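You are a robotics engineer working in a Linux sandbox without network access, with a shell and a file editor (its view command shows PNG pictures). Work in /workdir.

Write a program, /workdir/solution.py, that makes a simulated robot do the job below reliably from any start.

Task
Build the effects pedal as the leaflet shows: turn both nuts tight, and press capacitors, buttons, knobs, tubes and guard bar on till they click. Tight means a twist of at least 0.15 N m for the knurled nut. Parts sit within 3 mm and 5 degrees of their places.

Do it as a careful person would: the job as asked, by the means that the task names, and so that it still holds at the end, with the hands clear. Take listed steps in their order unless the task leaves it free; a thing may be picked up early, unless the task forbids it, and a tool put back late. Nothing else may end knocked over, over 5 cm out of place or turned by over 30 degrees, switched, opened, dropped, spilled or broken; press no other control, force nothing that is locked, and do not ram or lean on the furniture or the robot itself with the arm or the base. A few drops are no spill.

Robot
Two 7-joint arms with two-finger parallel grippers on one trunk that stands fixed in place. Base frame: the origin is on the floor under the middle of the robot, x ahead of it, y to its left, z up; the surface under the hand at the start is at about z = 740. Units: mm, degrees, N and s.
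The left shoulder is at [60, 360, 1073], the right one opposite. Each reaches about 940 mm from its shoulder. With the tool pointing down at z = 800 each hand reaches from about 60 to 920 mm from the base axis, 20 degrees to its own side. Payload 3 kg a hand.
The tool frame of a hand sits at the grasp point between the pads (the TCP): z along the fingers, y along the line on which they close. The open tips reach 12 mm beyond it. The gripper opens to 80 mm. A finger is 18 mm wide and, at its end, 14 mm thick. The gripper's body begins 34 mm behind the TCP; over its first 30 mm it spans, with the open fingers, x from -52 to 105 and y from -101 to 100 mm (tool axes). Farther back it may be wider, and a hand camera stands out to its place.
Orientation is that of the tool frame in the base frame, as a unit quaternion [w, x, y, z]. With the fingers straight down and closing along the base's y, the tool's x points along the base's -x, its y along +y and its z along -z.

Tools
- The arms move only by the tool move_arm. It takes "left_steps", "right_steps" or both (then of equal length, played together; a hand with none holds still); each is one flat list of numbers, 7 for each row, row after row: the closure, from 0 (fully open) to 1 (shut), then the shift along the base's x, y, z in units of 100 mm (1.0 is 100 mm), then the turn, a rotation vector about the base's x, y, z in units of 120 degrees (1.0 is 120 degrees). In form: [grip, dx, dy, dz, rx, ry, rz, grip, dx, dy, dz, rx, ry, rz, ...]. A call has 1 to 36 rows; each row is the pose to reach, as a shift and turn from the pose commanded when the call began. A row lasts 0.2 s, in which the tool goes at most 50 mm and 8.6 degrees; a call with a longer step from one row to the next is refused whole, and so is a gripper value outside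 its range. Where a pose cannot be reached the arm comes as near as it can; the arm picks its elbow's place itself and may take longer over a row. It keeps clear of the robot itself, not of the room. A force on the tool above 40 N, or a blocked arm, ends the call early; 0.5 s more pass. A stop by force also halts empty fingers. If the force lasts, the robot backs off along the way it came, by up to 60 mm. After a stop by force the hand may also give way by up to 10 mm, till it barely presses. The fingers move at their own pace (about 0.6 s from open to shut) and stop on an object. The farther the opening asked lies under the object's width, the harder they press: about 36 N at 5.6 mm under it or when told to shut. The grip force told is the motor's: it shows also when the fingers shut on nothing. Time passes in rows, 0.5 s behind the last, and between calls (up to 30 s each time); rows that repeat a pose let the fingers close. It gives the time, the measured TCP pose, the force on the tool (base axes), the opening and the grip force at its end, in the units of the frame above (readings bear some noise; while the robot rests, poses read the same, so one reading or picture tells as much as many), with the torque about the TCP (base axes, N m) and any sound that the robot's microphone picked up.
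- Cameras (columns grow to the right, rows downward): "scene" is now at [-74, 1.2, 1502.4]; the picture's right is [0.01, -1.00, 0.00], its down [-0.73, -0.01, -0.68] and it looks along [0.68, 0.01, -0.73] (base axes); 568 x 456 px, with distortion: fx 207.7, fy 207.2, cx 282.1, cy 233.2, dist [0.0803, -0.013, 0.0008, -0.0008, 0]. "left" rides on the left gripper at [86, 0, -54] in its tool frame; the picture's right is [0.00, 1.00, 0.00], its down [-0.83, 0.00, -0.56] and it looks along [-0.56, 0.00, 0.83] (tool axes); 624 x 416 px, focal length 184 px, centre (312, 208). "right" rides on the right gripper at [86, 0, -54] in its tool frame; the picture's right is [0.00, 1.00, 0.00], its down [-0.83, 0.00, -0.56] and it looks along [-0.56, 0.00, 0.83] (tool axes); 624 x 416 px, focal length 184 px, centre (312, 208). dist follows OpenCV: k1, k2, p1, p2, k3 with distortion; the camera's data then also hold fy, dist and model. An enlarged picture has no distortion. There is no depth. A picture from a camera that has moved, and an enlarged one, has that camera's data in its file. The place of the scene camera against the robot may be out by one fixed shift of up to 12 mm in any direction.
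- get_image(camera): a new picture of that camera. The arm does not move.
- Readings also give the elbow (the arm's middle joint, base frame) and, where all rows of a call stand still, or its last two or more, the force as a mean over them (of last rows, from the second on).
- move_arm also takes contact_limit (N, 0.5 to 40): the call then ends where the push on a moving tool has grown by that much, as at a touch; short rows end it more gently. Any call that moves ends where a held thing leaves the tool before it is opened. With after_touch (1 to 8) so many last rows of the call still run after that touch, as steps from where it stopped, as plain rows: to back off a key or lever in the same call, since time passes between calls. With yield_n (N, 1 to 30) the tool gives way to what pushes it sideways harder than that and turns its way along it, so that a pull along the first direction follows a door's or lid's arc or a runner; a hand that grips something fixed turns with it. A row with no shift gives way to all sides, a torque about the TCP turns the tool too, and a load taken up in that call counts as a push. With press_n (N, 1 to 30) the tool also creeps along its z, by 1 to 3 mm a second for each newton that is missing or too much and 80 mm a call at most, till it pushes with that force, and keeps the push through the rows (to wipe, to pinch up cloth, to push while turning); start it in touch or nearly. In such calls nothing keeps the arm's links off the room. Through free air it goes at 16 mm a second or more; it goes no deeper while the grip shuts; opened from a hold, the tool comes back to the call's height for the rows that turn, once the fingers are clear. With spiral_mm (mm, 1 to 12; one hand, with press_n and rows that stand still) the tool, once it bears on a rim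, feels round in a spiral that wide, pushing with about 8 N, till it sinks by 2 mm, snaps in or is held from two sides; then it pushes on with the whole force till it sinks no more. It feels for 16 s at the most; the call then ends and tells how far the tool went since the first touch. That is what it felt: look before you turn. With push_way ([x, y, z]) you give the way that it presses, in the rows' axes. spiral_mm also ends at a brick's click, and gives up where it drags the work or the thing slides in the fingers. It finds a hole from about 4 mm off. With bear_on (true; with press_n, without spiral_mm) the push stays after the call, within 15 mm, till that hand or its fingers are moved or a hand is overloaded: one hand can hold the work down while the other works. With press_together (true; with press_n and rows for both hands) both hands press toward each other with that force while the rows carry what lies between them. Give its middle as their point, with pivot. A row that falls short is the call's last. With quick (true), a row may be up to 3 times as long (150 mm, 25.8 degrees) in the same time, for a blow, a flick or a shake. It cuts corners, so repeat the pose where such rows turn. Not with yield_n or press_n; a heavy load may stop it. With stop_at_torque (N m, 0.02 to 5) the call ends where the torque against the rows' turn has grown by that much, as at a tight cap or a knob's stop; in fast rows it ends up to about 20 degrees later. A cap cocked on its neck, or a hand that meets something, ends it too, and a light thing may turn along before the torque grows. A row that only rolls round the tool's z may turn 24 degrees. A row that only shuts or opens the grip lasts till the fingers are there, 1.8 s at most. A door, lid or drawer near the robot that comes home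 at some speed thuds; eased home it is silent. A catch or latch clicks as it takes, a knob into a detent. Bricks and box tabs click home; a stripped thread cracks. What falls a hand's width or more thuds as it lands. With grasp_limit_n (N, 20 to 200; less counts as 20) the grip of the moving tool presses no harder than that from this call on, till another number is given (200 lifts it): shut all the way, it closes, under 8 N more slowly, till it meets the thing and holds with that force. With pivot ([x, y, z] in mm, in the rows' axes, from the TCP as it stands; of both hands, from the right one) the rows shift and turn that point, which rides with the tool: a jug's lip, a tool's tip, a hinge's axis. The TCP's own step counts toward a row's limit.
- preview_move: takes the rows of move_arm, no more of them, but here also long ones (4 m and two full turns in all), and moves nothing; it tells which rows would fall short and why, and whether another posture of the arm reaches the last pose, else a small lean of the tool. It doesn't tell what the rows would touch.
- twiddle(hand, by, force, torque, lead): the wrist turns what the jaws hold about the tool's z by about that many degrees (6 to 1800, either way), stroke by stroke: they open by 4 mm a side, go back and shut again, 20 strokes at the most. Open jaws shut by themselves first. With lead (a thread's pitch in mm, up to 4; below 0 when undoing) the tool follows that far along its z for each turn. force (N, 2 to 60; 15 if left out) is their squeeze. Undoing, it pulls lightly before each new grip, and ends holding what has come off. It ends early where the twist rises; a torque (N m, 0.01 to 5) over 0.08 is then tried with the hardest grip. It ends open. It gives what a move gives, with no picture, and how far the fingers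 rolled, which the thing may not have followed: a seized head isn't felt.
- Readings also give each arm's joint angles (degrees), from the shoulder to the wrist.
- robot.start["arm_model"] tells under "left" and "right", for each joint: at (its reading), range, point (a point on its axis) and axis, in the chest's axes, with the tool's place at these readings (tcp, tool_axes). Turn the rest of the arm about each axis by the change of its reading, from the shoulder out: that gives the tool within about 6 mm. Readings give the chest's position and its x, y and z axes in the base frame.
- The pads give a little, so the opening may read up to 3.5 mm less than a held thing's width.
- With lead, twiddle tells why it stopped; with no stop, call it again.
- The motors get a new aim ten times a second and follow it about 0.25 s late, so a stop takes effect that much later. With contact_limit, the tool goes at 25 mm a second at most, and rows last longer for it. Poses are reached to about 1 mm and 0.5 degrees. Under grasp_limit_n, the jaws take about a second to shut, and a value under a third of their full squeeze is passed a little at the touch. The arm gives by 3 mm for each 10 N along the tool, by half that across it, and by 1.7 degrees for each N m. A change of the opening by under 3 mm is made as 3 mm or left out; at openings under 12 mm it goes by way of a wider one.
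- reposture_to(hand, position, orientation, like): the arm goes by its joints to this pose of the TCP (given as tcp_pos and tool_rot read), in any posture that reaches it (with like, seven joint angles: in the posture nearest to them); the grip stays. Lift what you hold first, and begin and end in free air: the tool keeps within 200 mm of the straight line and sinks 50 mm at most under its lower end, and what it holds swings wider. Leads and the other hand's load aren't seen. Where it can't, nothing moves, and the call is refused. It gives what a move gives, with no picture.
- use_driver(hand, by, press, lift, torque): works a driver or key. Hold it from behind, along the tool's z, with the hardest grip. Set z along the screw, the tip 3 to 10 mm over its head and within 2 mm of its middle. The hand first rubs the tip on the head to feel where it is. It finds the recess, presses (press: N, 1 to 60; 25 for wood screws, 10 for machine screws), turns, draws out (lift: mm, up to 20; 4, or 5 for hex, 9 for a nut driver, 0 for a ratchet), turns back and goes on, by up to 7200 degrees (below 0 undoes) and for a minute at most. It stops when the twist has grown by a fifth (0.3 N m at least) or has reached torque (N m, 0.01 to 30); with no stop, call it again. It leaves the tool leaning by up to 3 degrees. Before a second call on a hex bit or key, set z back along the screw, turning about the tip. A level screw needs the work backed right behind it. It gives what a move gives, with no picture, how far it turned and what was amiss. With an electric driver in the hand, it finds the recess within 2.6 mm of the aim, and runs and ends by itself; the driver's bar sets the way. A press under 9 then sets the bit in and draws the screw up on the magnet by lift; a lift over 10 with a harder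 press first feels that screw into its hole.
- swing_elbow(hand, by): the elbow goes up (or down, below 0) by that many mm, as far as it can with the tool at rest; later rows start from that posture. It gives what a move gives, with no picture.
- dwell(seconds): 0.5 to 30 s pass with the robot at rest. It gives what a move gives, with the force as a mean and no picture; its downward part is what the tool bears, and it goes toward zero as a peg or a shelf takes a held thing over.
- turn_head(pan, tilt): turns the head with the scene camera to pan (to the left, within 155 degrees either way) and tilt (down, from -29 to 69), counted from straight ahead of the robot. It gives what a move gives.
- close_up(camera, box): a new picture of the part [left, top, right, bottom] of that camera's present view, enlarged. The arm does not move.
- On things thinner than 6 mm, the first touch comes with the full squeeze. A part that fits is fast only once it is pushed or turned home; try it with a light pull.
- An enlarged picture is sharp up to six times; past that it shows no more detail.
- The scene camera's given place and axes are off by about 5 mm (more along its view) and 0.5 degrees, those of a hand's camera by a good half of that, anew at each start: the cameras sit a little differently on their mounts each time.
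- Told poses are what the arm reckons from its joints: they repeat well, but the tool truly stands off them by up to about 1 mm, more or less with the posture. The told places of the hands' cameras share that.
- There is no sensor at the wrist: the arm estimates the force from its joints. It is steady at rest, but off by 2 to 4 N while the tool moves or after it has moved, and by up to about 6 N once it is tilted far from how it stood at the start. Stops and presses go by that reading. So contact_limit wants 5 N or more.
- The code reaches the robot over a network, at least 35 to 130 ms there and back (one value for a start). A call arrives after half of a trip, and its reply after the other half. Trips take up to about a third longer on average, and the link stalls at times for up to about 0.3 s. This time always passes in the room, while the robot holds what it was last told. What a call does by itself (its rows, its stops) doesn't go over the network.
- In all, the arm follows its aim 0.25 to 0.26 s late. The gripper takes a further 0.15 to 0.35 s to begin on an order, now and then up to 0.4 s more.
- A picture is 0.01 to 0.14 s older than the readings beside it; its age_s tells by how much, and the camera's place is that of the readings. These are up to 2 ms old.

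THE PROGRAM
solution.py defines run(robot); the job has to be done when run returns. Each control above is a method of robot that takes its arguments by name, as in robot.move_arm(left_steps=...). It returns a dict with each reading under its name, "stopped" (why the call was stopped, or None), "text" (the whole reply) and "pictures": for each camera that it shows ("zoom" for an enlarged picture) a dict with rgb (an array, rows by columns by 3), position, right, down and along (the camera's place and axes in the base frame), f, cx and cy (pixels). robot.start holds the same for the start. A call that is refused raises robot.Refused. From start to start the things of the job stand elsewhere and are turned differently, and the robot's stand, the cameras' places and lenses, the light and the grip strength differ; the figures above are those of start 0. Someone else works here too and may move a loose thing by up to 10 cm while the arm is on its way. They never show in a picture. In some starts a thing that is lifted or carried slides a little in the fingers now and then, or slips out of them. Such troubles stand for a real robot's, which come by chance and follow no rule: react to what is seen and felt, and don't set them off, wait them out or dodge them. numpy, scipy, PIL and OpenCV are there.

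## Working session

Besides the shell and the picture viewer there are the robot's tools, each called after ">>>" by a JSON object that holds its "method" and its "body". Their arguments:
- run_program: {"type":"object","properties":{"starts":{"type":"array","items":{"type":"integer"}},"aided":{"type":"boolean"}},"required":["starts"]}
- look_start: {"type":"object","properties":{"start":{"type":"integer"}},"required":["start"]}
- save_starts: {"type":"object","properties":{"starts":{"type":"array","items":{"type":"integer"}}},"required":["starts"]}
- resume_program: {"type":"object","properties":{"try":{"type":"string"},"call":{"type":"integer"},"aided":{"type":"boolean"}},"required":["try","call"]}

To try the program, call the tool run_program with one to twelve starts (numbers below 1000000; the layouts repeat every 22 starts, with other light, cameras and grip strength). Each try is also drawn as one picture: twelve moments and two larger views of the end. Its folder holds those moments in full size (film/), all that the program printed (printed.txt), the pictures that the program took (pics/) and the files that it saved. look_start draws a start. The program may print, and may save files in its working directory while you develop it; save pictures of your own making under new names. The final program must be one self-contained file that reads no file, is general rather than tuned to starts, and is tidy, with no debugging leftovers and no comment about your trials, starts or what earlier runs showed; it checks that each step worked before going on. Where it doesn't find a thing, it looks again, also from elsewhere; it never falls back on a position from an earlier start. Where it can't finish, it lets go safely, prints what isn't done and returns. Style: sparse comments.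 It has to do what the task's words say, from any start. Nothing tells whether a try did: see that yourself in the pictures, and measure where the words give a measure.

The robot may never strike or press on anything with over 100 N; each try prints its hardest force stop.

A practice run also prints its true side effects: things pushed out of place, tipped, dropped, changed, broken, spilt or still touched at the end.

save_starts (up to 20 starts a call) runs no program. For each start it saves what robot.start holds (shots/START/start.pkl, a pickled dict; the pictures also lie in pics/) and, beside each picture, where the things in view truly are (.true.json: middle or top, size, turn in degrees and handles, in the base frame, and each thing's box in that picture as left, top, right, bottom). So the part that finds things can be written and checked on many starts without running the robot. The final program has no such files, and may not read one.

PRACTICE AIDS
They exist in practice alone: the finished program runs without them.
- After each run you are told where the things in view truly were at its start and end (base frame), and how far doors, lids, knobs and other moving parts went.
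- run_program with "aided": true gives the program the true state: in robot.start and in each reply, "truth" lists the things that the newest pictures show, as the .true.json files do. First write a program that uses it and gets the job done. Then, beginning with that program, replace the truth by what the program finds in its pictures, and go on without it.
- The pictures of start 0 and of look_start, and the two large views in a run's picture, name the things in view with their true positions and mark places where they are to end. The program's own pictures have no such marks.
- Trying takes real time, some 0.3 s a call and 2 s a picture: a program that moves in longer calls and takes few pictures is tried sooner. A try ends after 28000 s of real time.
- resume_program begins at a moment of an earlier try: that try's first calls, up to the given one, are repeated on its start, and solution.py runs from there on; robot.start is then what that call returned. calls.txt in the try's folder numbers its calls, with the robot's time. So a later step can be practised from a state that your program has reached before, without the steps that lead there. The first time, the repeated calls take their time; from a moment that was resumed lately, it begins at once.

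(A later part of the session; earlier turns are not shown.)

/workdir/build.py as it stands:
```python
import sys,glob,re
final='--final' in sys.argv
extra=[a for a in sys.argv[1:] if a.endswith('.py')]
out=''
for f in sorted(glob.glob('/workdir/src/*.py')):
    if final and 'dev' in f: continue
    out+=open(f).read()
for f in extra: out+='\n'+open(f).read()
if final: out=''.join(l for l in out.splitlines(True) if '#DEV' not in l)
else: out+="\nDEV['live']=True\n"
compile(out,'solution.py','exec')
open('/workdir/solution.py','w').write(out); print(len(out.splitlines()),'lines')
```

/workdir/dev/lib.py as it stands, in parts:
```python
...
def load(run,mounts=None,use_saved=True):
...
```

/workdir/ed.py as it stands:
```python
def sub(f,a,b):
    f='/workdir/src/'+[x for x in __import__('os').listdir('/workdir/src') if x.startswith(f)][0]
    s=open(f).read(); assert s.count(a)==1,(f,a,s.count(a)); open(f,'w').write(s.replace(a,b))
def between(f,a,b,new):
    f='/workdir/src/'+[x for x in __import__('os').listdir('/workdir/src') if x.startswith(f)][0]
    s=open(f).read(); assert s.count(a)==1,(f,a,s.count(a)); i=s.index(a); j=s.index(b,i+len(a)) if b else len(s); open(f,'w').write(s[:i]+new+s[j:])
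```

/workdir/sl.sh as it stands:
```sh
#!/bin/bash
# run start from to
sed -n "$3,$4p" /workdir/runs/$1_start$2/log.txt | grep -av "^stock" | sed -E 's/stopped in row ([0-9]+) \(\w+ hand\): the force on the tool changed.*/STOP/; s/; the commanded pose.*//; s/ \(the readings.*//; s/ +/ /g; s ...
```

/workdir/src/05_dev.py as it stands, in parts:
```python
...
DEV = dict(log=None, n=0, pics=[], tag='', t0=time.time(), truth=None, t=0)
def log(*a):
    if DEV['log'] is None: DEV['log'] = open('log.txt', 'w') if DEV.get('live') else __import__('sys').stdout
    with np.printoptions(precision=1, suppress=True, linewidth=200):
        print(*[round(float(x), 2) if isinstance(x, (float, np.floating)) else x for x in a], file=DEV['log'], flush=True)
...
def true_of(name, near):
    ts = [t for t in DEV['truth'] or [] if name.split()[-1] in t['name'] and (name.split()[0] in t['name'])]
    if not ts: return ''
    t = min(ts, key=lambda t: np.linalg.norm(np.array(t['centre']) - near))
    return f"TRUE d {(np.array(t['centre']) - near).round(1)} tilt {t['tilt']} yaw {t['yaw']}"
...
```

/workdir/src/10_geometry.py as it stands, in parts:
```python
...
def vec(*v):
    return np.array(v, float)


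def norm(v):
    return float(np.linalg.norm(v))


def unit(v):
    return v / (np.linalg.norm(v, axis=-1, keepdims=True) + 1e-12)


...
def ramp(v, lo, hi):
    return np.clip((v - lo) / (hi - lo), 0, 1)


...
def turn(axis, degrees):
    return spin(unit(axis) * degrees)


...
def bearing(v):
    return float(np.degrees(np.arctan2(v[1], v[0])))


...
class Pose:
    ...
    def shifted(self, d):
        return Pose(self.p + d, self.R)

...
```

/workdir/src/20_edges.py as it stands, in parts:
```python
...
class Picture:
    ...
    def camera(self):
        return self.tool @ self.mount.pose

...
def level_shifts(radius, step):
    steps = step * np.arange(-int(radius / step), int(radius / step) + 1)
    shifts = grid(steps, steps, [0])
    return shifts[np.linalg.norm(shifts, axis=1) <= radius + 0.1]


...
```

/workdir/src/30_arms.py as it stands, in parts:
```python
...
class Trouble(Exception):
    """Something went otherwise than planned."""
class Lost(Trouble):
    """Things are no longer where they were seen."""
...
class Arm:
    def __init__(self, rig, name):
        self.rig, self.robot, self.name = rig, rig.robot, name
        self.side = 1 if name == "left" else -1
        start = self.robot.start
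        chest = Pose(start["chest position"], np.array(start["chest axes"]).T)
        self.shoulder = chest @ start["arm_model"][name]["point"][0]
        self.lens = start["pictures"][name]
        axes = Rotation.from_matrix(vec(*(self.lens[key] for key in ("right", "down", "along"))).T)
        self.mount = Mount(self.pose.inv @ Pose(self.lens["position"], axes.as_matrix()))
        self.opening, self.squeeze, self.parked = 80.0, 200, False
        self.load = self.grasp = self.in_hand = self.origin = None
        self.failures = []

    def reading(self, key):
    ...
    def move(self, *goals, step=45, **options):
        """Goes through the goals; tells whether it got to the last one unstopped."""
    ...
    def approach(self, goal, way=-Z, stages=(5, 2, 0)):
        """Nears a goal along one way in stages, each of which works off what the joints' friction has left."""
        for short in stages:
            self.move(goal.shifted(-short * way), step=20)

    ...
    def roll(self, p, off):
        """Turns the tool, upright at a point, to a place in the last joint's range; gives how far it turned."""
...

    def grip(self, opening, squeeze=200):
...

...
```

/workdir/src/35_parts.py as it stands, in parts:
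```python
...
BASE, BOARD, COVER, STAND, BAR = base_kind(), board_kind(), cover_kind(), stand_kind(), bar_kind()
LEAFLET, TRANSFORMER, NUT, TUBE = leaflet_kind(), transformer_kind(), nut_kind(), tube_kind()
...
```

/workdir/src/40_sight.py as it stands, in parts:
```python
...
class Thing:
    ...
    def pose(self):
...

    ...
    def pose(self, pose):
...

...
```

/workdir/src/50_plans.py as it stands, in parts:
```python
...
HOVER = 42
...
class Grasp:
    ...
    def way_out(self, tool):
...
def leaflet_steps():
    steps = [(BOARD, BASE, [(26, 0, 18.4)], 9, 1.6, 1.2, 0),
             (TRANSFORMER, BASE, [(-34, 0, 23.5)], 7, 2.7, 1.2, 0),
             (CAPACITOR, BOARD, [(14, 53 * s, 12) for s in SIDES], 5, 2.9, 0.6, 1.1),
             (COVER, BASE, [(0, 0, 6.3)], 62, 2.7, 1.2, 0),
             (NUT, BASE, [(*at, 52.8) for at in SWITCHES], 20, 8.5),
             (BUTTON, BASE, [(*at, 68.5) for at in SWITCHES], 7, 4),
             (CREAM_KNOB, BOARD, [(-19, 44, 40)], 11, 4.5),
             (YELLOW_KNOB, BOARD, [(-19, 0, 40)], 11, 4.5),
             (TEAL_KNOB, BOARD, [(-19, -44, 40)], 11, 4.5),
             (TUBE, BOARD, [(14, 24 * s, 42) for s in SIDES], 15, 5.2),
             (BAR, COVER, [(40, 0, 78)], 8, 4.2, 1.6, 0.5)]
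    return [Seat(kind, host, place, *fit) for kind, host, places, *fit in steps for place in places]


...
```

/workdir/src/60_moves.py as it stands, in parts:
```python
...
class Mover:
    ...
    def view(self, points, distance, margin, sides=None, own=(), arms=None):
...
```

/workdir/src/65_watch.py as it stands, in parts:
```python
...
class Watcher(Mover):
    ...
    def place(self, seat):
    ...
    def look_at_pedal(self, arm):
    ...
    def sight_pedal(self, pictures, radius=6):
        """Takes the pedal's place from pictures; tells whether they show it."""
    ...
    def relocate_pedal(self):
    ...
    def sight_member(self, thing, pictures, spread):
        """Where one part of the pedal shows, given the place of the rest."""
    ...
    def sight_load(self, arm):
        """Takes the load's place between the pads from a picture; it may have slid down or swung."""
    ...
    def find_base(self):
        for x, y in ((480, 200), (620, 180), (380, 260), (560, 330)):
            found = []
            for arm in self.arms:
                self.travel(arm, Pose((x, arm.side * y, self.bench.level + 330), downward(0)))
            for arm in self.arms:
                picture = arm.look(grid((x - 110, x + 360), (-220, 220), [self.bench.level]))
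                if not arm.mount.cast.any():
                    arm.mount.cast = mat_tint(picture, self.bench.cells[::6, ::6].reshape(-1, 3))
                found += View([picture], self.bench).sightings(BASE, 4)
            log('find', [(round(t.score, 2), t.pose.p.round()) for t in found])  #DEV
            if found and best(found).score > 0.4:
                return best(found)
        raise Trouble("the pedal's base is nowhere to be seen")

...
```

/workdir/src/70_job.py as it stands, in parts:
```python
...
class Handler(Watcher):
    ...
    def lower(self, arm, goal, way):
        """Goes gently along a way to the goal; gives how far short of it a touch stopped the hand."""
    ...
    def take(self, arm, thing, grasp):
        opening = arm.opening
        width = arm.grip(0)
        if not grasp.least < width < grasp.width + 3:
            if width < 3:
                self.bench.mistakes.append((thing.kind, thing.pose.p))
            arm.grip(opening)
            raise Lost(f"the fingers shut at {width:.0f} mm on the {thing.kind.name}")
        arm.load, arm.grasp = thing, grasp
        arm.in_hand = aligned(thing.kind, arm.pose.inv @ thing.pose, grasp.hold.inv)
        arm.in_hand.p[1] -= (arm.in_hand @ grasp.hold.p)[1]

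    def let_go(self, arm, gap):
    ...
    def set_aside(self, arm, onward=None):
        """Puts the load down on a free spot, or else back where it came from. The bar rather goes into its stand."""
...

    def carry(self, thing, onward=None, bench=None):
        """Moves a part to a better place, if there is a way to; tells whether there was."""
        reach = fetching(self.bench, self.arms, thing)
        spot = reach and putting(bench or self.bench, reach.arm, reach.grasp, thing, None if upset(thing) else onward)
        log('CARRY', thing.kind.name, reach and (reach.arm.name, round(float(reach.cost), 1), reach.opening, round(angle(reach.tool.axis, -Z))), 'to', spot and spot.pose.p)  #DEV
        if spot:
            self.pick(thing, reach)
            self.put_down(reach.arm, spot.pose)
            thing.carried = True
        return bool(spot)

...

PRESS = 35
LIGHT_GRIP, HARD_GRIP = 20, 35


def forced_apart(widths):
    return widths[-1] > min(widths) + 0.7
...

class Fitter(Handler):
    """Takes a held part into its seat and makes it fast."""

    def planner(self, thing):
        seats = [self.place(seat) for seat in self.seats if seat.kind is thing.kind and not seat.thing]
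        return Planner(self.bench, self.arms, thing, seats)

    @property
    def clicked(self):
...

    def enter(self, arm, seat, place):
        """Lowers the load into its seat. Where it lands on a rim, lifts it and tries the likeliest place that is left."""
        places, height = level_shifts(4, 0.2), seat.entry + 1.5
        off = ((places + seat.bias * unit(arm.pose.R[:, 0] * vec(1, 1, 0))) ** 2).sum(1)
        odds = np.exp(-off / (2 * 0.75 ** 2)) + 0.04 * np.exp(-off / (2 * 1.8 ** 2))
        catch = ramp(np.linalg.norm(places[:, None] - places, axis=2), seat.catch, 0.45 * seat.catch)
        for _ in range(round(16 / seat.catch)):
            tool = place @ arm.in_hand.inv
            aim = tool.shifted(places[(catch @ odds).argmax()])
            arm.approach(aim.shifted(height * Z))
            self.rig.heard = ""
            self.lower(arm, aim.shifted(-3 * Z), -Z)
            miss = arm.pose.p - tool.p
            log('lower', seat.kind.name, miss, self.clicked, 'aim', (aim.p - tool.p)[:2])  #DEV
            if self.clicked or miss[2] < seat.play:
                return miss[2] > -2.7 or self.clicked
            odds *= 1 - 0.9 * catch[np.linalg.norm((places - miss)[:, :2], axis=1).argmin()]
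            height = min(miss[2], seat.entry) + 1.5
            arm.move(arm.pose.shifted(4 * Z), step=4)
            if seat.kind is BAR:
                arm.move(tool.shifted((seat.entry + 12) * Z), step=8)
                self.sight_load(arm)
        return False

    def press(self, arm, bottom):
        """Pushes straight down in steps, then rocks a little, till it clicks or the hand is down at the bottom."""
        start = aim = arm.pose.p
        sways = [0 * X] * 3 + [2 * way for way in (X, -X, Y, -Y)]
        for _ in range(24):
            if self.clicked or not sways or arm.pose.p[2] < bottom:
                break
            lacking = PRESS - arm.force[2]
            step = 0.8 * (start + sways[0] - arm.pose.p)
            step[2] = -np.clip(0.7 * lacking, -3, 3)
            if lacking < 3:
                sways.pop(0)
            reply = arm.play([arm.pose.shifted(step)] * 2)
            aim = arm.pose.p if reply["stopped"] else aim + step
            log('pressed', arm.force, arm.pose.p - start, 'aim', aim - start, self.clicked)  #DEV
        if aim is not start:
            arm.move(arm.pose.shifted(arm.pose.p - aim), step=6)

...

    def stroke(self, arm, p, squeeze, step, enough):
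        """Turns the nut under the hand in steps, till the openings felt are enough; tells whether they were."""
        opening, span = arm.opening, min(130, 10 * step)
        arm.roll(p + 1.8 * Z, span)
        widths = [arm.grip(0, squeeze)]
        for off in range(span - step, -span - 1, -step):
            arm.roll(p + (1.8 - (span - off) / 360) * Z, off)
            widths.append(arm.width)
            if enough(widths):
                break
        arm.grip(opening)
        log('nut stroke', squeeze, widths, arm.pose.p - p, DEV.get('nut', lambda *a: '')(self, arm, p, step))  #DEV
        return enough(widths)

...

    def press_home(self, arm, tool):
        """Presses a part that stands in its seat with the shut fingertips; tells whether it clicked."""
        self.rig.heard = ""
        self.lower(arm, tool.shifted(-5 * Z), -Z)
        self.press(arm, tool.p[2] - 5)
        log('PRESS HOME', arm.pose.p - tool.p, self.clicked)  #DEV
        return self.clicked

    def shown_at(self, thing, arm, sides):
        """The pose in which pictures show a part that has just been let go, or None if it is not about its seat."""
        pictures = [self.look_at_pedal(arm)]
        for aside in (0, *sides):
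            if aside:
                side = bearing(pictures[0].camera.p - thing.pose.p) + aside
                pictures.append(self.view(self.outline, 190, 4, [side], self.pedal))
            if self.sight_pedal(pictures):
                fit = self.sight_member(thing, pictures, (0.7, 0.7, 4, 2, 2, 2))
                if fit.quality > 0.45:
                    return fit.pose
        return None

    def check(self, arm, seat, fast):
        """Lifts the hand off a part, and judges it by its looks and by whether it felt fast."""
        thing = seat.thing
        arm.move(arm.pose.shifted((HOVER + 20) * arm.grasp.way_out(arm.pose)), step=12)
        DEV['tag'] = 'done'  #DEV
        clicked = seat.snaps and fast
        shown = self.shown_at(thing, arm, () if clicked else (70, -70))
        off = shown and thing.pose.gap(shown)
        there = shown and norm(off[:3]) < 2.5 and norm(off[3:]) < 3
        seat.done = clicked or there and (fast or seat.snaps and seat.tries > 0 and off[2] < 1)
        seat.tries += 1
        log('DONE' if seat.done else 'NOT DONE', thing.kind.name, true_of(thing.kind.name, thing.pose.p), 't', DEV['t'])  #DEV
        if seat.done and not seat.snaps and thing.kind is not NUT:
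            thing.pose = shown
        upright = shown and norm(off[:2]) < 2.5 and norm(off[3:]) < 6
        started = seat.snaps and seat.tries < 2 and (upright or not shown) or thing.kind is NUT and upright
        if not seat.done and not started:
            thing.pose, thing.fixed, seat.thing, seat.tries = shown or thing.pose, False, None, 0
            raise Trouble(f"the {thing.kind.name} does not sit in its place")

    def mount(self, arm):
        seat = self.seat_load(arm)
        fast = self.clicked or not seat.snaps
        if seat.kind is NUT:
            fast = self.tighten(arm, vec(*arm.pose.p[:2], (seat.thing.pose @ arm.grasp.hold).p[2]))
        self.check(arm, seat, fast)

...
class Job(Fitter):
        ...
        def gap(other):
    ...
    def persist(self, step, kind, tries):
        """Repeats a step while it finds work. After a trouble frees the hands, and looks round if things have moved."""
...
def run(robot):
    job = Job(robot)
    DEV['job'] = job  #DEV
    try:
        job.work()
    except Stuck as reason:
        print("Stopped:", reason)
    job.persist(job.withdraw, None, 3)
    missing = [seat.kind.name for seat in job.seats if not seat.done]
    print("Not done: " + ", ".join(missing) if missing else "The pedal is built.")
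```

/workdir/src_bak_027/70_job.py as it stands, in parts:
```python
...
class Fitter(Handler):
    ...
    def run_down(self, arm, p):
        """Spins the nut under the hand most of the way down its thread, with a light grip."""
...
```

```bash
cd /workdir; for s in 2 5 40; do echo "== $s"; n=$(grep -an "DONE nut" runs/028_start$s/log.txt | tail -1 | cut -d: -f1); ./sl.sh 028 $s $n 9999 150 | grep -av "^ \.\|TB\|^marks\|^pedal\|^member" | cut -c1-140; done
```

```text
== 2
DONE nut TRUE d [-0.1 0.3 -0.8] tilt 0 yaw 36.0 t 631.2
see guard bar [54] 0.85 [ 689.9 -289.8 749.7] [ 1. -1.5 0.2 0.3 -0.1 0.4] tilt 0.28 TRUE d [ 0.1 -0.2 33.3] tilt 0 yaw -90.0
CARRY guard bar ('right',3.3,22,42) to [ 504.7 -204.9 767.3]
see guard bar [55] 0.85 [ 690. -289.9 749.6] [ 0.1 -0.1 -0.1 -0.1 0.1 -0.2] tilt 0.23 TRUE d [-0. -0.1 33.4] tilt 0 yaw -90.0
pick guard bar right short -0.12 [-0.1 0.6 0.1 -0.3 -0.1 0.1]
collar 56 0.3 -0.5 0.75 TRUE d [-0.2 0.7 -0.7] tilt 71 yaw -135.0
see guard bar [57] 0.83 [ 503.3 -203. 754.2] [-1.4 2.3 0.1 0.7 -0.2 -0.4] tilt 90.36 TRUE d [-7.3 6. -0.2] tilt 92 yaw -135.0
see guard bar [57,58] 0.95 [ 502.7 -203.8 755.5] [-0.6 -0.8 1.3 0.2 1.4 0.1] tilt 91.46 TRUE d [-6.7 6.8 -1.5] tilt 92 yaw -135.0
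PLAN guard bar [ 502.7 -203.8 755.5] None t 668.7
CARRY guard bar ('right',2.3,24,1) to [ 504.7 -204.9 754.1]
see guard bar [59] 0.62 [ 503.6 -202.8 755.7] [ 0.9 1. 0.2 0.3 -0. 0.2] tilt 91.63 TRUE d [-7.6 5.8 -1.7] tilt 92 yaw -135.0
pick guard bar right short -0.41 [-0. -0.3 0.4 0.3 -0.1 -0.2]
load 60 guard bar 0.7 0.69 [ 1. -0.4 -0.1 0.9 0.1 0.4] TRUE d [-9.1 0.9 -1.8] tilt 90 yaw -90.0
see guard bar [61] 0.7 [ 504.1 -203.5 754.3] [-0.6 1. -1. 0.9 0.5 0.6] tilt 90.07 TRUE d [-9.1 -0.5 -0.3] tilt 92 yaw -90.0
see guard bar [61,62] 0.74 [ 503.8 -204.5 754.8] [-0.2 -1. 0.5 -0.6 0. -0.4] tilt 90.08 TRUE d [-8.8 0.5 -0.8] tilt 92 yaw -90.0
PLAN guard bar [ 503.8 -204.5 754.8] ('right',2.7,24) t 703.9
see guard bar [63] 0.63 [ 505.6 -203.6 755.5] [1.7 0.9 0.6 1.1 0.4 1.1] tilt 90.45 TRUE d [-10.6 -0.4 -1.5] tilt 92 yaw -90.0
pick guard bar right short -0.68 [-0. -0.1 0.7 -0.1 0. -0.1]
TROUBLE the guard bar slipped out of the right hand
see guard bar [73] 0.73 [ 501.7 -206.3 754.3] [ 0.1 3.2 0.2 0.9 -0.2 0.3] tilt 90.1 TRUE d [-8.7 -0.7 -0.3] tilt 92 yaw -88.0
see guard bar [73,74] 0.76 [ 501.4 -207.5 754.9] [-0.3 -1.2 0.6 -0.6 -0.3 -0.4] tilt 89.85 TRUE d [-8.4 0.5 -0.9] tilt 92 yaw -88.0
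PLAN guard bar [ 501.4 -207.5 754.9] ('right',2.7,24) t 763.1
see guard bar [75] 0.58 [ 503.2 -206.5 755.6] [1.8 0.9 0.7 1.2 0.3 1. ] tilt 90.16 TRUE d [-10.2 -0.5 -1.6] tilt 92 yaw -88.0
pick guard bar right short -0.78 [-0.3 0.5 0.8 0. -0. 0.2]
load 76 guard bar 0.63 0.77 [ 1. -0.1 0.2 0.7 1.6 -0.2] TRUE d [-0.6 -5.2 -8.2] tilt 46 yaw -1.0
handover 77 0.58 0.9 [-0.9 0.5 -1.5 1.1 -0.6 -0.8] TRUE d [ 0.3 -5.7 -6.7] tilt 46 yaw -1.0
collar 79 0.54 1.0 1.0 TRUE d [-0.4 -0.5 0.6] tilt 1 yaw -93.0
collar 80 0.77 -0.25 0.0 TRUE d [0.7 0.8 0.2] tilt 1 yaw -92.0
lower guard bar [ 0.5 -0.8 2.9] False aim [ 0. -0.4]
pressed [0.4 2.8 3.4] [ 0.1 -0.1 -0.1] aim [ 0. 0. -3.] False
pressed [-1.6 4.2 8.8] [ 0.2 -0.1 -0.2] aim [-0.1 0.1 -6. ] False
pressed [-1.6 4.9 13.3] [ 0.3 -0.2 -0.3] aim [-0.2 0.2 -9. ] False
pressed [-1.6 3.3 16.1] [ 0.6 -0.7 -1.1] aim [ -0.5 0.3 -12. ] False
pressed [-2.4 5.1 19.2] [ 0.1 0. -2.2] aim [ -1. 0.9 -15. ] True
DONE guard bar TRUE d [ 0.8 0.7 -6.7] tilt 0 yaw -93.0 t 829.8
== 5
DONE nut TRUE d [ 0.3 -1.2 0. ] tilt 0 yaw 17.0 t 607.4
see guard bar [42] 0.85 [ 790.1 -239.1 749.4] [ 0.2 0.1 0.1 -0.1 0. 0.2] tilt 0.08 TRUE d [ 0.9 -0.9 33.6] tilt 0 yaw -90.0
CARRY guard bar ('right',3.3,22,42) to [604.1 85.4 767. ]
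see guard bar [43] 0.85 [ 789.6 -239.8 749.4] [-0.5 -0.6 0. 0.3 0.1 0. ] tilt 0.28 TRUE d [ 1.4 -0.2 33.6] tilt 0 yaw -90.0
pick guard bar right short 0.22 [-0.2 0.6 -0.4 0.2 -0. -0.2]
collar 44 0.26 -1.25 -0.25 TRUE d [-0.5 -0.1 -0.3] tilt 72 yaw 45.0
see guard bar [45] 0.82 [606.2 85.1 754. ] [ 2.4 0.1 0.1 0.5 -1. -0.7] tilt 90.34 TRUE d [ 4.8 -7.1 0. ] tilt 92 yaw 45.0
see guard bar [45,46] 0.7 [605.5 84.4 755. ] [-0.7 -0.6 1.1 -0.2 0.7 -0. ] tilt 90.04 TRUE d [ 5.5 -6.4 -1. ] tilt 92 yaw 45.0
PLAN guard bar [605.5 84.4 755. ] ('right',4.1,24) t 651.9
see guard bar [47] 0.68 [604. 83.8 755.3] [-1.5 -0.7 0.3 -1.3 0.6 1.3] tilt 90.52 TRUE d [ 7. -5.8 -1.3] tilt 92 yaw 45.0
pick guard bar right short 0.09 [ 0.3 -0.3 -0.1 -0.3 -0. 0.2]
load 48 guard bar 0.67 0.77 [ 0.2 -0. 0.4 0.4 0.6 0.1] TRUE d [-0. -5. -7.4] tilt 47 yaw 0.0
handover 49 0.61 0.92 [-1.1 1.1 -1.2 0.5 -0.4 -0.7] TRUE d [ 1.1 -6.1 -6.1] tilt 47 yaw -1.0
collar 51 0.48 1.25 1.5 TRUE d [-0.4 -0.4 0.2] tilt 1 yaw -103.0
collar 52 0.77 0.0 0.0 TRUE d [ 1. -0. 0.1] tilt 1 yaw -103.0
lower guard bar [-0. -1. 2.6] False aim [-0.2 -0.4]
pressed [-2.4 1.4 3.6] [ 0. -0.2 -0.1] aim [ 0. 0. -3.] False
pressed [-4. 2.7 8.3] [ 0.4 -0.3 -0.2] aim [ 0. 0.2 -6. ] False
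pressed [-4.2 2.2 12.3] [ 0.4 -0.3 -0.3] aim [-0.3 0.4 -9. ] False
pressed [-4.9 2.9 16.7] [ 0.9 -0.3 0. ] aim [ -0.6 0.6 -12. ] False
pressed [-3.1 2.5 18.3] [ 0.9 -0.4 -1.1] aim [ -1.4 0.9 -15. ] False
pressed [-2. 0.3 19. ] [ 0. -0.1 -3.3] aim [ -2.1 1.2 -18. ] True
DONE guard bar TRUE d [-0. 0.1 -6.6] tilt 0 yaw -103.0 t 713.4
== 40
DONE nut TRUE d [-0.5 0.3 -0.7] tilt 0 yaw -27.0 t 613.8
see guard bar [42] 0.87 [ 839.7 -240.2 749.4] [ 1.3 -0.2 0.1 0.3 -0.1 0.2] tilt 0.21 TRUE d [ 1.3 1.2 33.6] tilt 0 yaw -90.0
CARRY guard bar ('right',3.3,22,42) to [ 654.3 -230.1 767. ]
see guard bar [43] 0.84 [ 839.8 -239.9 749.4] [ 0.1 0.3 -0. 0.2 0. -0. ] tilt 0.36 TRUE d [ 1.2 0.9 33.6] tilt 0 yaw -90.0
pick guard bar right short -0.3 [ 0. -0.6 0.5 -0.4 -0. 0. ]
collar 44 0.31 3.75 0.5 TRUE d [-0.4 1.6 -3.8] tilt 66 yaw 0.0
see guard bar [45] 0.77 [ 654. -230.4 754.3] [-0.2 -0.9 0.5 -1. -1.4 -1.4] tilt 91.01 TRUE d [ 0. -9.6 -0.3] tilt 92 yaw -1.0
see guard bar [45,46] 0.72 [ 653.7 -231.3 755.3] [-0.2 -0.9 0.9 0.5 0.7 1. ] tilt 90.53 TRUE d [ 0.3 -8.7 -1.3] tilt 92 yaw -1.0
PLAN guard bar [ 653.7 -231.3 755.3] ('right',4.2,24) t 657.7
see guard bar [47] 0.75 [ 653.6 -230.9 756.2] [-0.1 0.4 0.9 -1.1 1.5 0.4] tilt 91.68 TRUE d [ 0.4 -9.1 -2.2] tilt 92 yaw -1.0
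pick guard bar right short -0.54 [-0. -0. 0.5 0. 0.1 -0.1]
load 48 guard bar 0.71 0.75 [ 0.7 -0.1 -0. 0.6 -0.7 -0. ] TRUE d [-0.1 -6.1 -8.1] tilt 55 yaw -1.0
handover 49 0.56 0.89 [ 0.4 2. -1.7 0.1 -0.6 -0.4] TRUE d [-0.5 -8. -6.3] tilt 55 yaw -1.0
collar 51 0.71 -0.25 -0.5 TRUE d [0.4 0.1 0.2] tilt 1 yaw -96.0
collar 52 0.74 0.0 0.25 TRUE d [ 0.2 -0.4 -0.4] tilt 1 yaw -96.0
lower guard bar [ 0.3 -0.5 4.3] False aim [ 0. -0.4]
collar 54 0.72 -0.25 0.25 TRUE d [ 0.9 0.6 -0.2] tilt 0 yaw -96.0
lower guard bar [-0.1 -1.3 4.1] False aim [-0.6 -0.6]
pressed [-0.7 -1.5 4.8] [ 0.1 0. -0.1] aim [ 0. 0. -3.] False
pressed [-3.1 -0.2 9.1] [ 0.4 -0.1 -0.2] aim [-0.1 0. -6. ] False
pressed [-3. 0.5 13.2] [ 0.4 -0.1 -0.3] aim [-0.4 0.1 -9. ] False
pressed [-3.5 1. 15.6] [ 0.8 -0.3 -0.8] aim [ -0.7 0.2 -12. ] False
pressed [-1.3 -0.7 19.2] [ 0.9 -0.3 -1.2] aim [ -1.4 0.4 -15. ] False
pressed [ 0.1 -0.6 19.6] [ 0.9 -0.4 -3. ] aim [ -2.1 0.6 -18. ] False
pressed [-2. 1. 22.7] [ 0.4 0.1 -3.8] aim [ -2.8 1. -21. ] True
DONE guard bar TRUE d [ 0. -0.1 -6.3] tilt 0 yaw -96.0 t 732.0
```

```bash
cd /workdir; cat > /tmp/e.py <<'EOF'
from ed import *
between('70', 'PRESS = 35\n', 'class Fitter(Handler):', '''PRESS = 35
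ON_FLATS = 21.9  # the opening under which the pads lie on a nut's flats


''')
between('70', '    def stroke(self, arm, p, squeeze', '    def press_home(self', '''    def run_down(self, arm, p, step):
        """One stroke on the nut under the hand, with a light grip; tells whether the nut stopped and the pads rode up on it."""
        opening, stopped = arm.opening, False
        arm.roll(p + 1.8 * Z, 130)
        widths = [arm.grip(0, squeeze=20)]
        for off in range(130 - step, -131, -step):
            arm.roll(p + (1.8 - (130 - off) / 360) * Z, off)
            widths.append(arm.width)
            if stopped := widths[-1] > min(widths) + 0.7:
                break
        arm.grip(opening)
        log('nut stroke', widths, arm.pose.p - p, DEV['nut'](self, arm, p, step))  #DEV
        return stopped

    def wring(self, arm, p):
        """Turns the stopped nut with the full grip, bearing down a little, till its flats force the pads apart.
        That takes about twice the twist asked for, and is felt more surely than the torque. Tells whether it came to that."""
        opening, on_flats, tight = arm.opening, 0, False
        arm.roll(p + 2 * Z, 50)
        arm.grip(0)
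        widths = [arm.width]  #DEV
        for _ in range(18):
            on_flats += arm.width < ON_FLATS
            if tight := on_flats > 6 or on_flats > 1 and arm.width > ON_FLATS:
                break
            arm.play([(arm.pose @ Pose(R=turn(Z, 5))).shifted(-0.25 * Z)] * 2)
            widths.append(arm.width)  #DEV
        log('F', arm.force)  #DEV
        arm.grip(opening)
        log('nut stroke HARD', widths, arm.pose.p - p, DEV['nut'](self, arm, p, 5))  #DEV
        return tight

    def tighten(self, arm, p):
        return any(self.run_down(arm, p, step) for step in [260] * 8 + [26] * 4) and self.wring(arm, p)

''')
between('70', '    def enter(self, arm, seat, place):', '    def press(self, arm, bottom):', '''    def enter(self, arm, seat, place):
        """Lowers the load into its seat. Where it lands on a rim, lifts it and tries the likeliest place that is left."""
        places, height, play, landings = level_shifts(4, 0.2), seat.entry + 1.5, seat.play, []
        off = ((places + seat.bias * unit(arm.pose.R[:, 0] * vec(1, 1, 0))) ** 2).sum(1)
        prior = np.exp(-off / (2 * 0.75 ** 2)) + 0.04 * np.exp(-off / (2 * 1.8 ** 2))
        catch = ramp(np.linalg.norm(places[:, None] - places, axis=2), seat.catch, 0.45 * seat.catch)
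        for _ in range(round(16 / seat.catch)):
            odds = prior * np.prod([1 - 0.9 * catch[k] for k, level in landings if level >= play], 0)
            tool = place @ arm.in_hand.inv
            aim = tool.shifted(places[(catch @ odds).argmax()])
            arm.approach(aim.shifted(height * Z))
            self.rig.heard = ""
            self.lower(arm, aim.shifted(-3 * Z), -Z)
            miss = arm.pose.p - tool.p
            log('lower', seat.kind.name, miss, self.clicked, 'aim', (aim.p - tool.p)[:2])  #DEV
            if self.clicked or miss[2] < play:
                return miss[2] > -2.7 or self.clicked
            landings.append((np.linalg.norm((places - miss)[:, :2], axis=1).argmin(), miss[2]))
            height = min(miss[2], seat.entry) + 1.5
            arm.move(arm.pose.shifted(4 * Z), step=4)
            if seat.kind is BAR:  # it rolls at each touch, and only the rim tells how low it hangs
                play = max(play, min(miss[2] - 3, 11))
                arm.move(tool.shifted((seat.entry + 12) * Z), step=8)
                self.sight_load(arm)
        return False

''')
sub('50', "8, 4.2, 1.6, 0.5)]", "8, 5.2, 1.6, 0.5)]")
between('70', '    def shown_at(self, thing, arm, sides):', '    def mount(self, arm):', '''    def shown_at(self, thing, arm, sides):
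        """The pose in which pictures show a part that has just been let go, or None if it is not about its seat."""
        pictures = [self.look_at_pedal(arm)]
        if not self.sight_pedal(pictures):
            self.relocate_pedal()
        for aside in (0, *sides):
            if aside:
                side = bearing(pictures[0].camera.p - thing.pose.p) + aside
                pictures.append(self.view(self.outline, 190, 4, [side], self.pedal))
                self.sight_pedal(pictures)
            fit = self.sight_member(thing, pictures, (0.7, 0.7, 4, 2, 2, 2))
            if fit.quality > 0.45:
                return fit.pose
        return None

    def check(self, arm, seat, fast):
        """Lifts the hand off a part, and judges it by its looks and by whether it felt fast."""
        thing, seat.done = seat.thing, seat.snaps and fast
        arm.move(arm.pose.shifted((HOVER + 20) * arm.grasp.way_out(arm.pose)), step=12)
        DEV['tag'] = 'done'  #DEV
        shown = self.shown_at(thing, arm, () if seat.done else (70, -70))
        off = shown and thing.pose.gap(shown)
        there = norm(off[:3]) < 2.5 and norm(off[3:]) < 3 if shown else thing.kind is NUT
        seat.done = seat.done or there and (fast or seat.snaps and seat.tries > 0 and off[2] < 1)
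        seat.tries += 1
        log('DONE' if seat.done else 'NOT DONE', thing.kind.name, true_of(thing.kind.name, thing.pose.p), 't', DEV['t'])  #DEV
        if seat.done and not seat.snaps and thing.kind is not NUT:
            thing.pose = shown
        upright = shown and norm(off[:2]) < 2.5 and norm(off[3:]) < 6
        started = seat.snaps and seat.tries < 2 and (upright or not shown) or thing.kind is NUT and (upright or fast)
        if not seat.done and not started:
            thing.pose, thing.fixed, seat.thing, seat.tries = shown or thing.pose, False, None, 0
            raise Trouble(f"the {thing.kind.name} does not sit in its place")

''')
EOF
PYTHONPATH=/workdir python /tmp/e.py; python build.py; n=$(grep -an "NOT DONE nut" runs/028_start10/log.txt | cut -d: -f1); ./sl.sh 028 10 $((n-16)) $((n+62)) 170
```

```text
2572 lines
 .162 move r [719.2,39.4,813.6] F [-2.9,-1.4,0.8] w 21.2 j [24,60,10,62,-11,57,-35] 
 .163 move r [719.5,41.1,813.6] F [-3.1,2.0,0.5] w 21.5 j [25,61,9,61,-10,58,-31] 
 .164 move r [720.0,37.9,813.8] F [-3.2,0.7,0.2] w 21.5 j [25,60,9,63,-9,57,-26] 
 .165 move r [719.9,39.7,813.8] F [-1.4,1.7,0.6] w 21.5 j [26,60,7,61,-8,58,-20] 
 .166 move r [719.2,38.7,813.9] F [-0.5,-0.4,0.0] w 21.8 j [26,60,7,62,-7,57,-17] 
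 .167 move r [719.2,38.7,814.0] F [0.1,-0.7,-0.1] w 33.6 j [26,60,7,62,-7,57,-16] {'grasp_limit_n': 200}
nut stroke 35 [21.5,21.5,21.8,22.0,22.6,22.6,22.6,22.9,22.6,22.3,21.8,21.2,21.5,21.5,21.5,21.8] [-0.3 -0.6 2. ] ('YAW',[124.0,-111.0])
 .169 move r [718.7,38.2,876.1] F [-0.5,-3.5,0.4] w 33.6 j [26,54,7,63,-7,62,-16] 
pedal [31] 0.22 0.84 [ 2.6 0.2 0.4 0. -0. -2. ] z 0.02
pedal [31] 0.25 0.8 [ 11.4 -7.9 0.3 0. -0. -12.9] z 0.0
 .171 move r [737.1,1.2,871.9] F [-1.6,-1.0,1.3] w 80.0 j [20,54,12,65,-11,61,-47] 
pedal [31,32] 0.2 1.77 [ 3.1 0. 0.2 0. -0. -2.4] z -0.17
pedal [31,32] 0.27 1.7 [ 14.4 -11.1 0.2 0. -0. -16.9] z -0.13
 .173 move r [696.4,89.7,839.9] F [-1.5,-1.4,0.1] w 80.0 j [35,60,0,58,0,61,35] 
pedal [31,32,33] 0.19 2.55 [ 4.5 -1.2 0.2 0. -0. -4.1] z -0.11
pedal [31,32,33] 0.28 2.47 [ 14.8 -11.8 0.2 0. -0. -17.5] z -0.15
NOT DONE nut TRUE d [0.3 1.4 0.1] tilt 0 yaw 124.0 t 384.6
TROUBLE the nut does not sit in its place
 .175 move r [691.4,63.3,882.0] F [-1.0,-1.0,-0.6] w 80.0 j [19,53,23,68,-21,62,-96] 
see nut [34] 0.86 [720.1 40.5 801.3] [ 0.5 1.8 -0.6 -0. 0.1 -0. ] tilt 0.15 TRUE d [-0.1 -0.5 0.7] tilt 0 yaw 124.0
marks 1.0 [0. 0. 1.]
PLAN nut [720.1 40.5 801.3] ('right',4.5,34) t 391.4
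 .177 move r [719.9,40.8,852.8] F [-1.6,-1.1,1.2] w 33.9 j [23,57,12,63,-10,60,-39] 
see nut [35] 0.71 [720.4 40.6 801.8] [ 0.3 0.1 0.6 0.8 -0.3 -0. ] tilt 0.76 TRUE d [-0.4 -0.6 0.2] tilt 0 yaw 124.0
 .179 move r [720.9,40.3,854.4] F [-0.7,-1.4,1.1] w 33.9 j [23,56,11,63,-11,60,-38] 
 .180 move r [720.3,40.3,827.6] F [-0.6,-2.2,-0.2] w 33.9 j [23,59,11,62,-11,58,-39] 
 .181 move r [720.2,40.3,825.9] F [-1.5,-3.0,0.6] w 33.9 j [23,59,11,63,-11,57,-39] 
 .182 move r [720.2,40.9,822.8] F [-0.7,-2.7,1.7] w 33.9 j [23,59,11,62,-11,57,-39] 
 .183 move r [720.6,39.9,811.6] F [-1.3,-1.9,1.8] w 33.9 j [23,61,11,62,-11,57,-39] {cl}
pick nut right short -0.33 [-0.2 0.5 0.3 -0.2 -0.2 0.1]
 .184 move r [720.2,40.0,811.6] F [-6.1,-3.3,4.4] w 22.9 j [23,61,11,62,-11,57,-39] 
 .185 move r [720.1,39.3,821.5] F [-0.8,-1.7,-3.6] w 22.9 j [23,59,11,62,-11,57,-39] 
 .186 move r [720.8,40.7,854.2] F [-0.9,-1.7,-5.8] w 22.6 j [23,56,12,63,-10,59,-39] 
 .187 move r [719.4,38.5,874.5] F [-1.3,-2.3,-3.3] w 22.0 j [23,54,11,64,-11,61,-39] 
pedal [36] 0.09 0.67 [ 1.6 3.7 0.3 0. -0. -9.4] z 0.01
pedal [36] 0.26 0.66 [ -4.2 7.6 0.3 0. -0. -12.9] z -0.01
TROUBLE the pedal is not where it was
 .189 move r [643.0,20.1,816.0] F [4.8,-3.7,11.8] w 21.2 j [26,44,7,91,-6,43,-8] 
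 .190 move r [642.7,20.3,815.8] F [4.9,-7.6,27.5] w 21.2 j [26,44,7,92,-6,42,-8] 
 .191 move r [642.9,21.4,816.9] F [0.2,-1.2,1.8] w 21.5 j [27,44,7,91,-7,43,-7] stopped in row 2 (right hand): the force on the tool passed its limit at 41 N
TROUBLE the right hand met something on its way
 .192 move r [640.8,20.8,815.0] F [-1.6,-2.7,17.1] w 21.2 j [27,44,6,92,-7,42,-7] 
 .193 move r [640.9,21.0,814.9] F [-3.5,-5.2,32.2] w 21.2 j [27,44,7,91,-7,43,-7] 
 .194 move r [640.9,19.7,813.7] F [-1.7,-1.4,-2.6] w 21.5 j [26,44,7,91,-6,43,-8] stopped in row 2 (right hand): the force on the tool passed its limit at 44 N
TROUBLE the right hand met something on its way
 .195 move r [641.6,21.3,813.3] F [-3.3,-5.7,10.6] w 21.5 j [27,44,7,92,-7,42,-7] 
 .196 move r [640.5,21.4,812.4] F [-3.1,-7.1,21.1] w 21.5 j [27,44,7,92,-7,42,-7] 
 .197 move r [640.7,21.6,812.4] F [-2.0,-5.9,29.8] w 21.5 j [27,45,7,91,-6,43,-7] 
 .198 move r [641.6,22.0,813.5] F [-1.8,0.5,3.7] w 21.5 j [26,45,7,91,-6,44,-8] stopped in row 2 (right hand): the force on the tool passed its limit at 41 N
TROUBLE the right arm did not get to its place
 .199 move r [640.3,21.3,812.7] F [-2.8,-0.9,13.2] w 21.5 j [26,44,7,92,-7,42,-7] 
 .200 move r [640.2,21.4,812.4] F [-3.2,-3.2,23.4] w 21.5 j [27,45,7,91,-7,43,-7] 
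 .201 move r [640.2,21.4,812.4] F [-4.1,-2.8,33.6] w 21.5 j [27,45,7,91,-7,43,-7] 
 .202 move r [641.4,21.3,813.4] F [-1.1,-1.2,3.1] w 21.5 j [26,44,7,91,-6,43,-8] stopped in row 2 (right hand): the force on the tool passed its limit at 43 N
TROUBLE the right arm did not get to its place
 .203 move r [640.3,21.3,812.5] F [-1.8,-2.1,13.2] w 21.5 j [26,44,7,92,-7,42,-7] 
 .204 move r [640.1,21.4,812.2] F [-3.2,-2.4,23.3] w 21.5 j [26,44,7,92,-7,42,-7] 
 .205 move r [640.2,21.5,812.2] F [-4.2,-4.9,34.1] w 21.5 j [27,45,7,91,-7,43,-7] 
 .206 move r [641.2,21.9,813.3] F [-0.9,-0.7,2.9] w 21.5 j [26,45,7,91,-6,44,-8] stopped in row 2 (right hand): the force on the tool passed its limit at 43 N
TROUBLE the right arm did not get to its place
 .207 move r [639.9,21.6,812.4] F [-1.7,-2.6,12.2] w 21.5 j [26,44,7,92,-7,42,-7] 
 .208 move r [640.0,21.6,812.3] F [-5.3,-2.9,22.1] w 21.5 j [26,44,7,92,-7,42,-7] 
 .209 move r [640.2,21.7,812.2] F [-6.6,-2.5,34.3] w 21.5 j [26,45,7,91,-7,43,-7] 
 .210 move r [641.2,21.8,813.3] F [-1.5,-0.3,3.1] w 21.5 j [26,45,7,91,-6,43,-8] stopped in row 2 (right hand): the force on the tool passed its limit at 41 N
TROUBLE the right arm did not get to its place
 .211 move r [640.1,21.4,812.2] F [-1.1,-2.5,12.5] w 21.5 j [26,44,7,92,-7,42,-7] 
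 .212 move r [640.2,21.5,812.2] F [-4.1,-2.8,21.8] w 21.5 j [26,45,7,91,-7,43,-7] 
 .213 move r [640.3,21.5,812.1] F [-4.9,-3.5,31.9] w 21.5 j [26,45,7,91,-7,44,-7] 
 .214 move r [641.1,21.8,813.0] F [-0.2,-0.6,2.2] w 21.5 j [26,45,7,91,-6,43,-8] stopped in row 2 (right hand): the force on the tool passed its limit at 41 N
TROUBLE the right arm did not get to its place
 .215 move r [640.1,21.3,812.4] F [-3.3,-2.7,11.3] w 21.5 j [26,44,7,92,-7,42,-7] 
 .216 move r [640.2,21.5,812.2] F [-5.4,-3.5,21.2] w 21.5 j [26,44,7,91,-7,43,-7] 
 .217 move r [640.3,21.5,812.2] F [-6.5,-2.9,31.5] w 21.5 j [26,45,7,91,-7,43,-7] 
 .218 move r [641.2,21.7,812.9] F [-1.0,-1.1,1.8] w 21.5 j [26,45,8,91,-6,43,-8] stopped in row 2 (right hand): the force on the tool passed its limit at 41 N
TROUBLE the right arm did not get to its place
 .219 move r [640.4,21.7,812.4] F [-4.3,-2.5,10.9] w 21.5 j [26,44,7,92,-7,42,-7] 
 .220 move r [640.2,21.6,812.2] F [-3.3,-2.4,20.6] w 21.5 j [26,44,7,91,-7,43,-7] 
 .221 move r [640.3,21.6,812.2] F [-4.4,-2.4,30.6] w 21.5 j [26,45,7,91,-7,43,-7] 
 .222 move r [641.3,21.9,813.2] F [-1.7,-0.4,1.5] w 21.5 j [26,45,8,91,-6,44,-8] stopped in row 2 (right hand): the force on the tool passed its limit at 41 N
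```

```bash
cd /workdir; cat > /tmp/e.py <<'EOF'
from ed import *
sub('70', '''        for arm in self.arms:
            if arm.load:
                self.set_aside(arm)
''', '''        for arm in self.arms:
            if arm.load:
                arm.balks += 1
                self.set_aside(arm) if arm.balks < 3 else self.put_straight_down(arm)
''')
sub('70', '''    def carry(self, thing, onward=None, bench=None):''', '''    def put_straight_down(self, arm):
        """The last resort for a load that can't be taken anywhere."""
        name = arm.load.kind.name
        self.lower(arm, Pose((*arm.pose.p[:2], self.bench.level), arm.pose.R), -Z)
        self.let_go(arm, 8)
        arm.move(arm.pose.shifted(HOVER * arm.grasp.way_out(arm.pose)), step=12)
        raise Lost(f"the {name} had to be put down where it was")

    def carry(self, thing, onward=None, bench=None):''')
sub('70', "        arm.load, arm.grasp = thing, grasp\n", "        arm.load, arm.grasp, arm.balks = thing, grasp, 0\n")
sub('30', "        self.failures = []\n", "        self.failures, self.balks = [], 0\n")
sub('70', "                self.set_aside(arm) if arm.balks < 3 else self.put_straight_down(arm)\n", "                if arm.balks > 2:\n                    self.put_straight_down(arm)\n                self.set_aside(arm)\n")
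sub('70', "job.persist(job.withdraw, None, 3)", "job.persist(job.withdraw, None, 6)")
EOF
PYTHONPATH=/workdir python /tmp/e.py; cat > dev/x_weak.py <<'EOF'
_insert = Fitter.insert
def insert(self, arm, seat, place):
    rng = np.random.default_rng(int(abs(place.p[0]) * 1000))
    if seat.snaps and rng.random() < (0.5 if seat.kind is BAR else 0.2):
        log('INJECT no press', seat.kind.name)
        return self.enter(arm, seat, place)
    return _insert(self, arm, seat, place)
Fitter.insert = insert
EOF
python build.py dev/x_weak.py
```

```text
2592 lines
```

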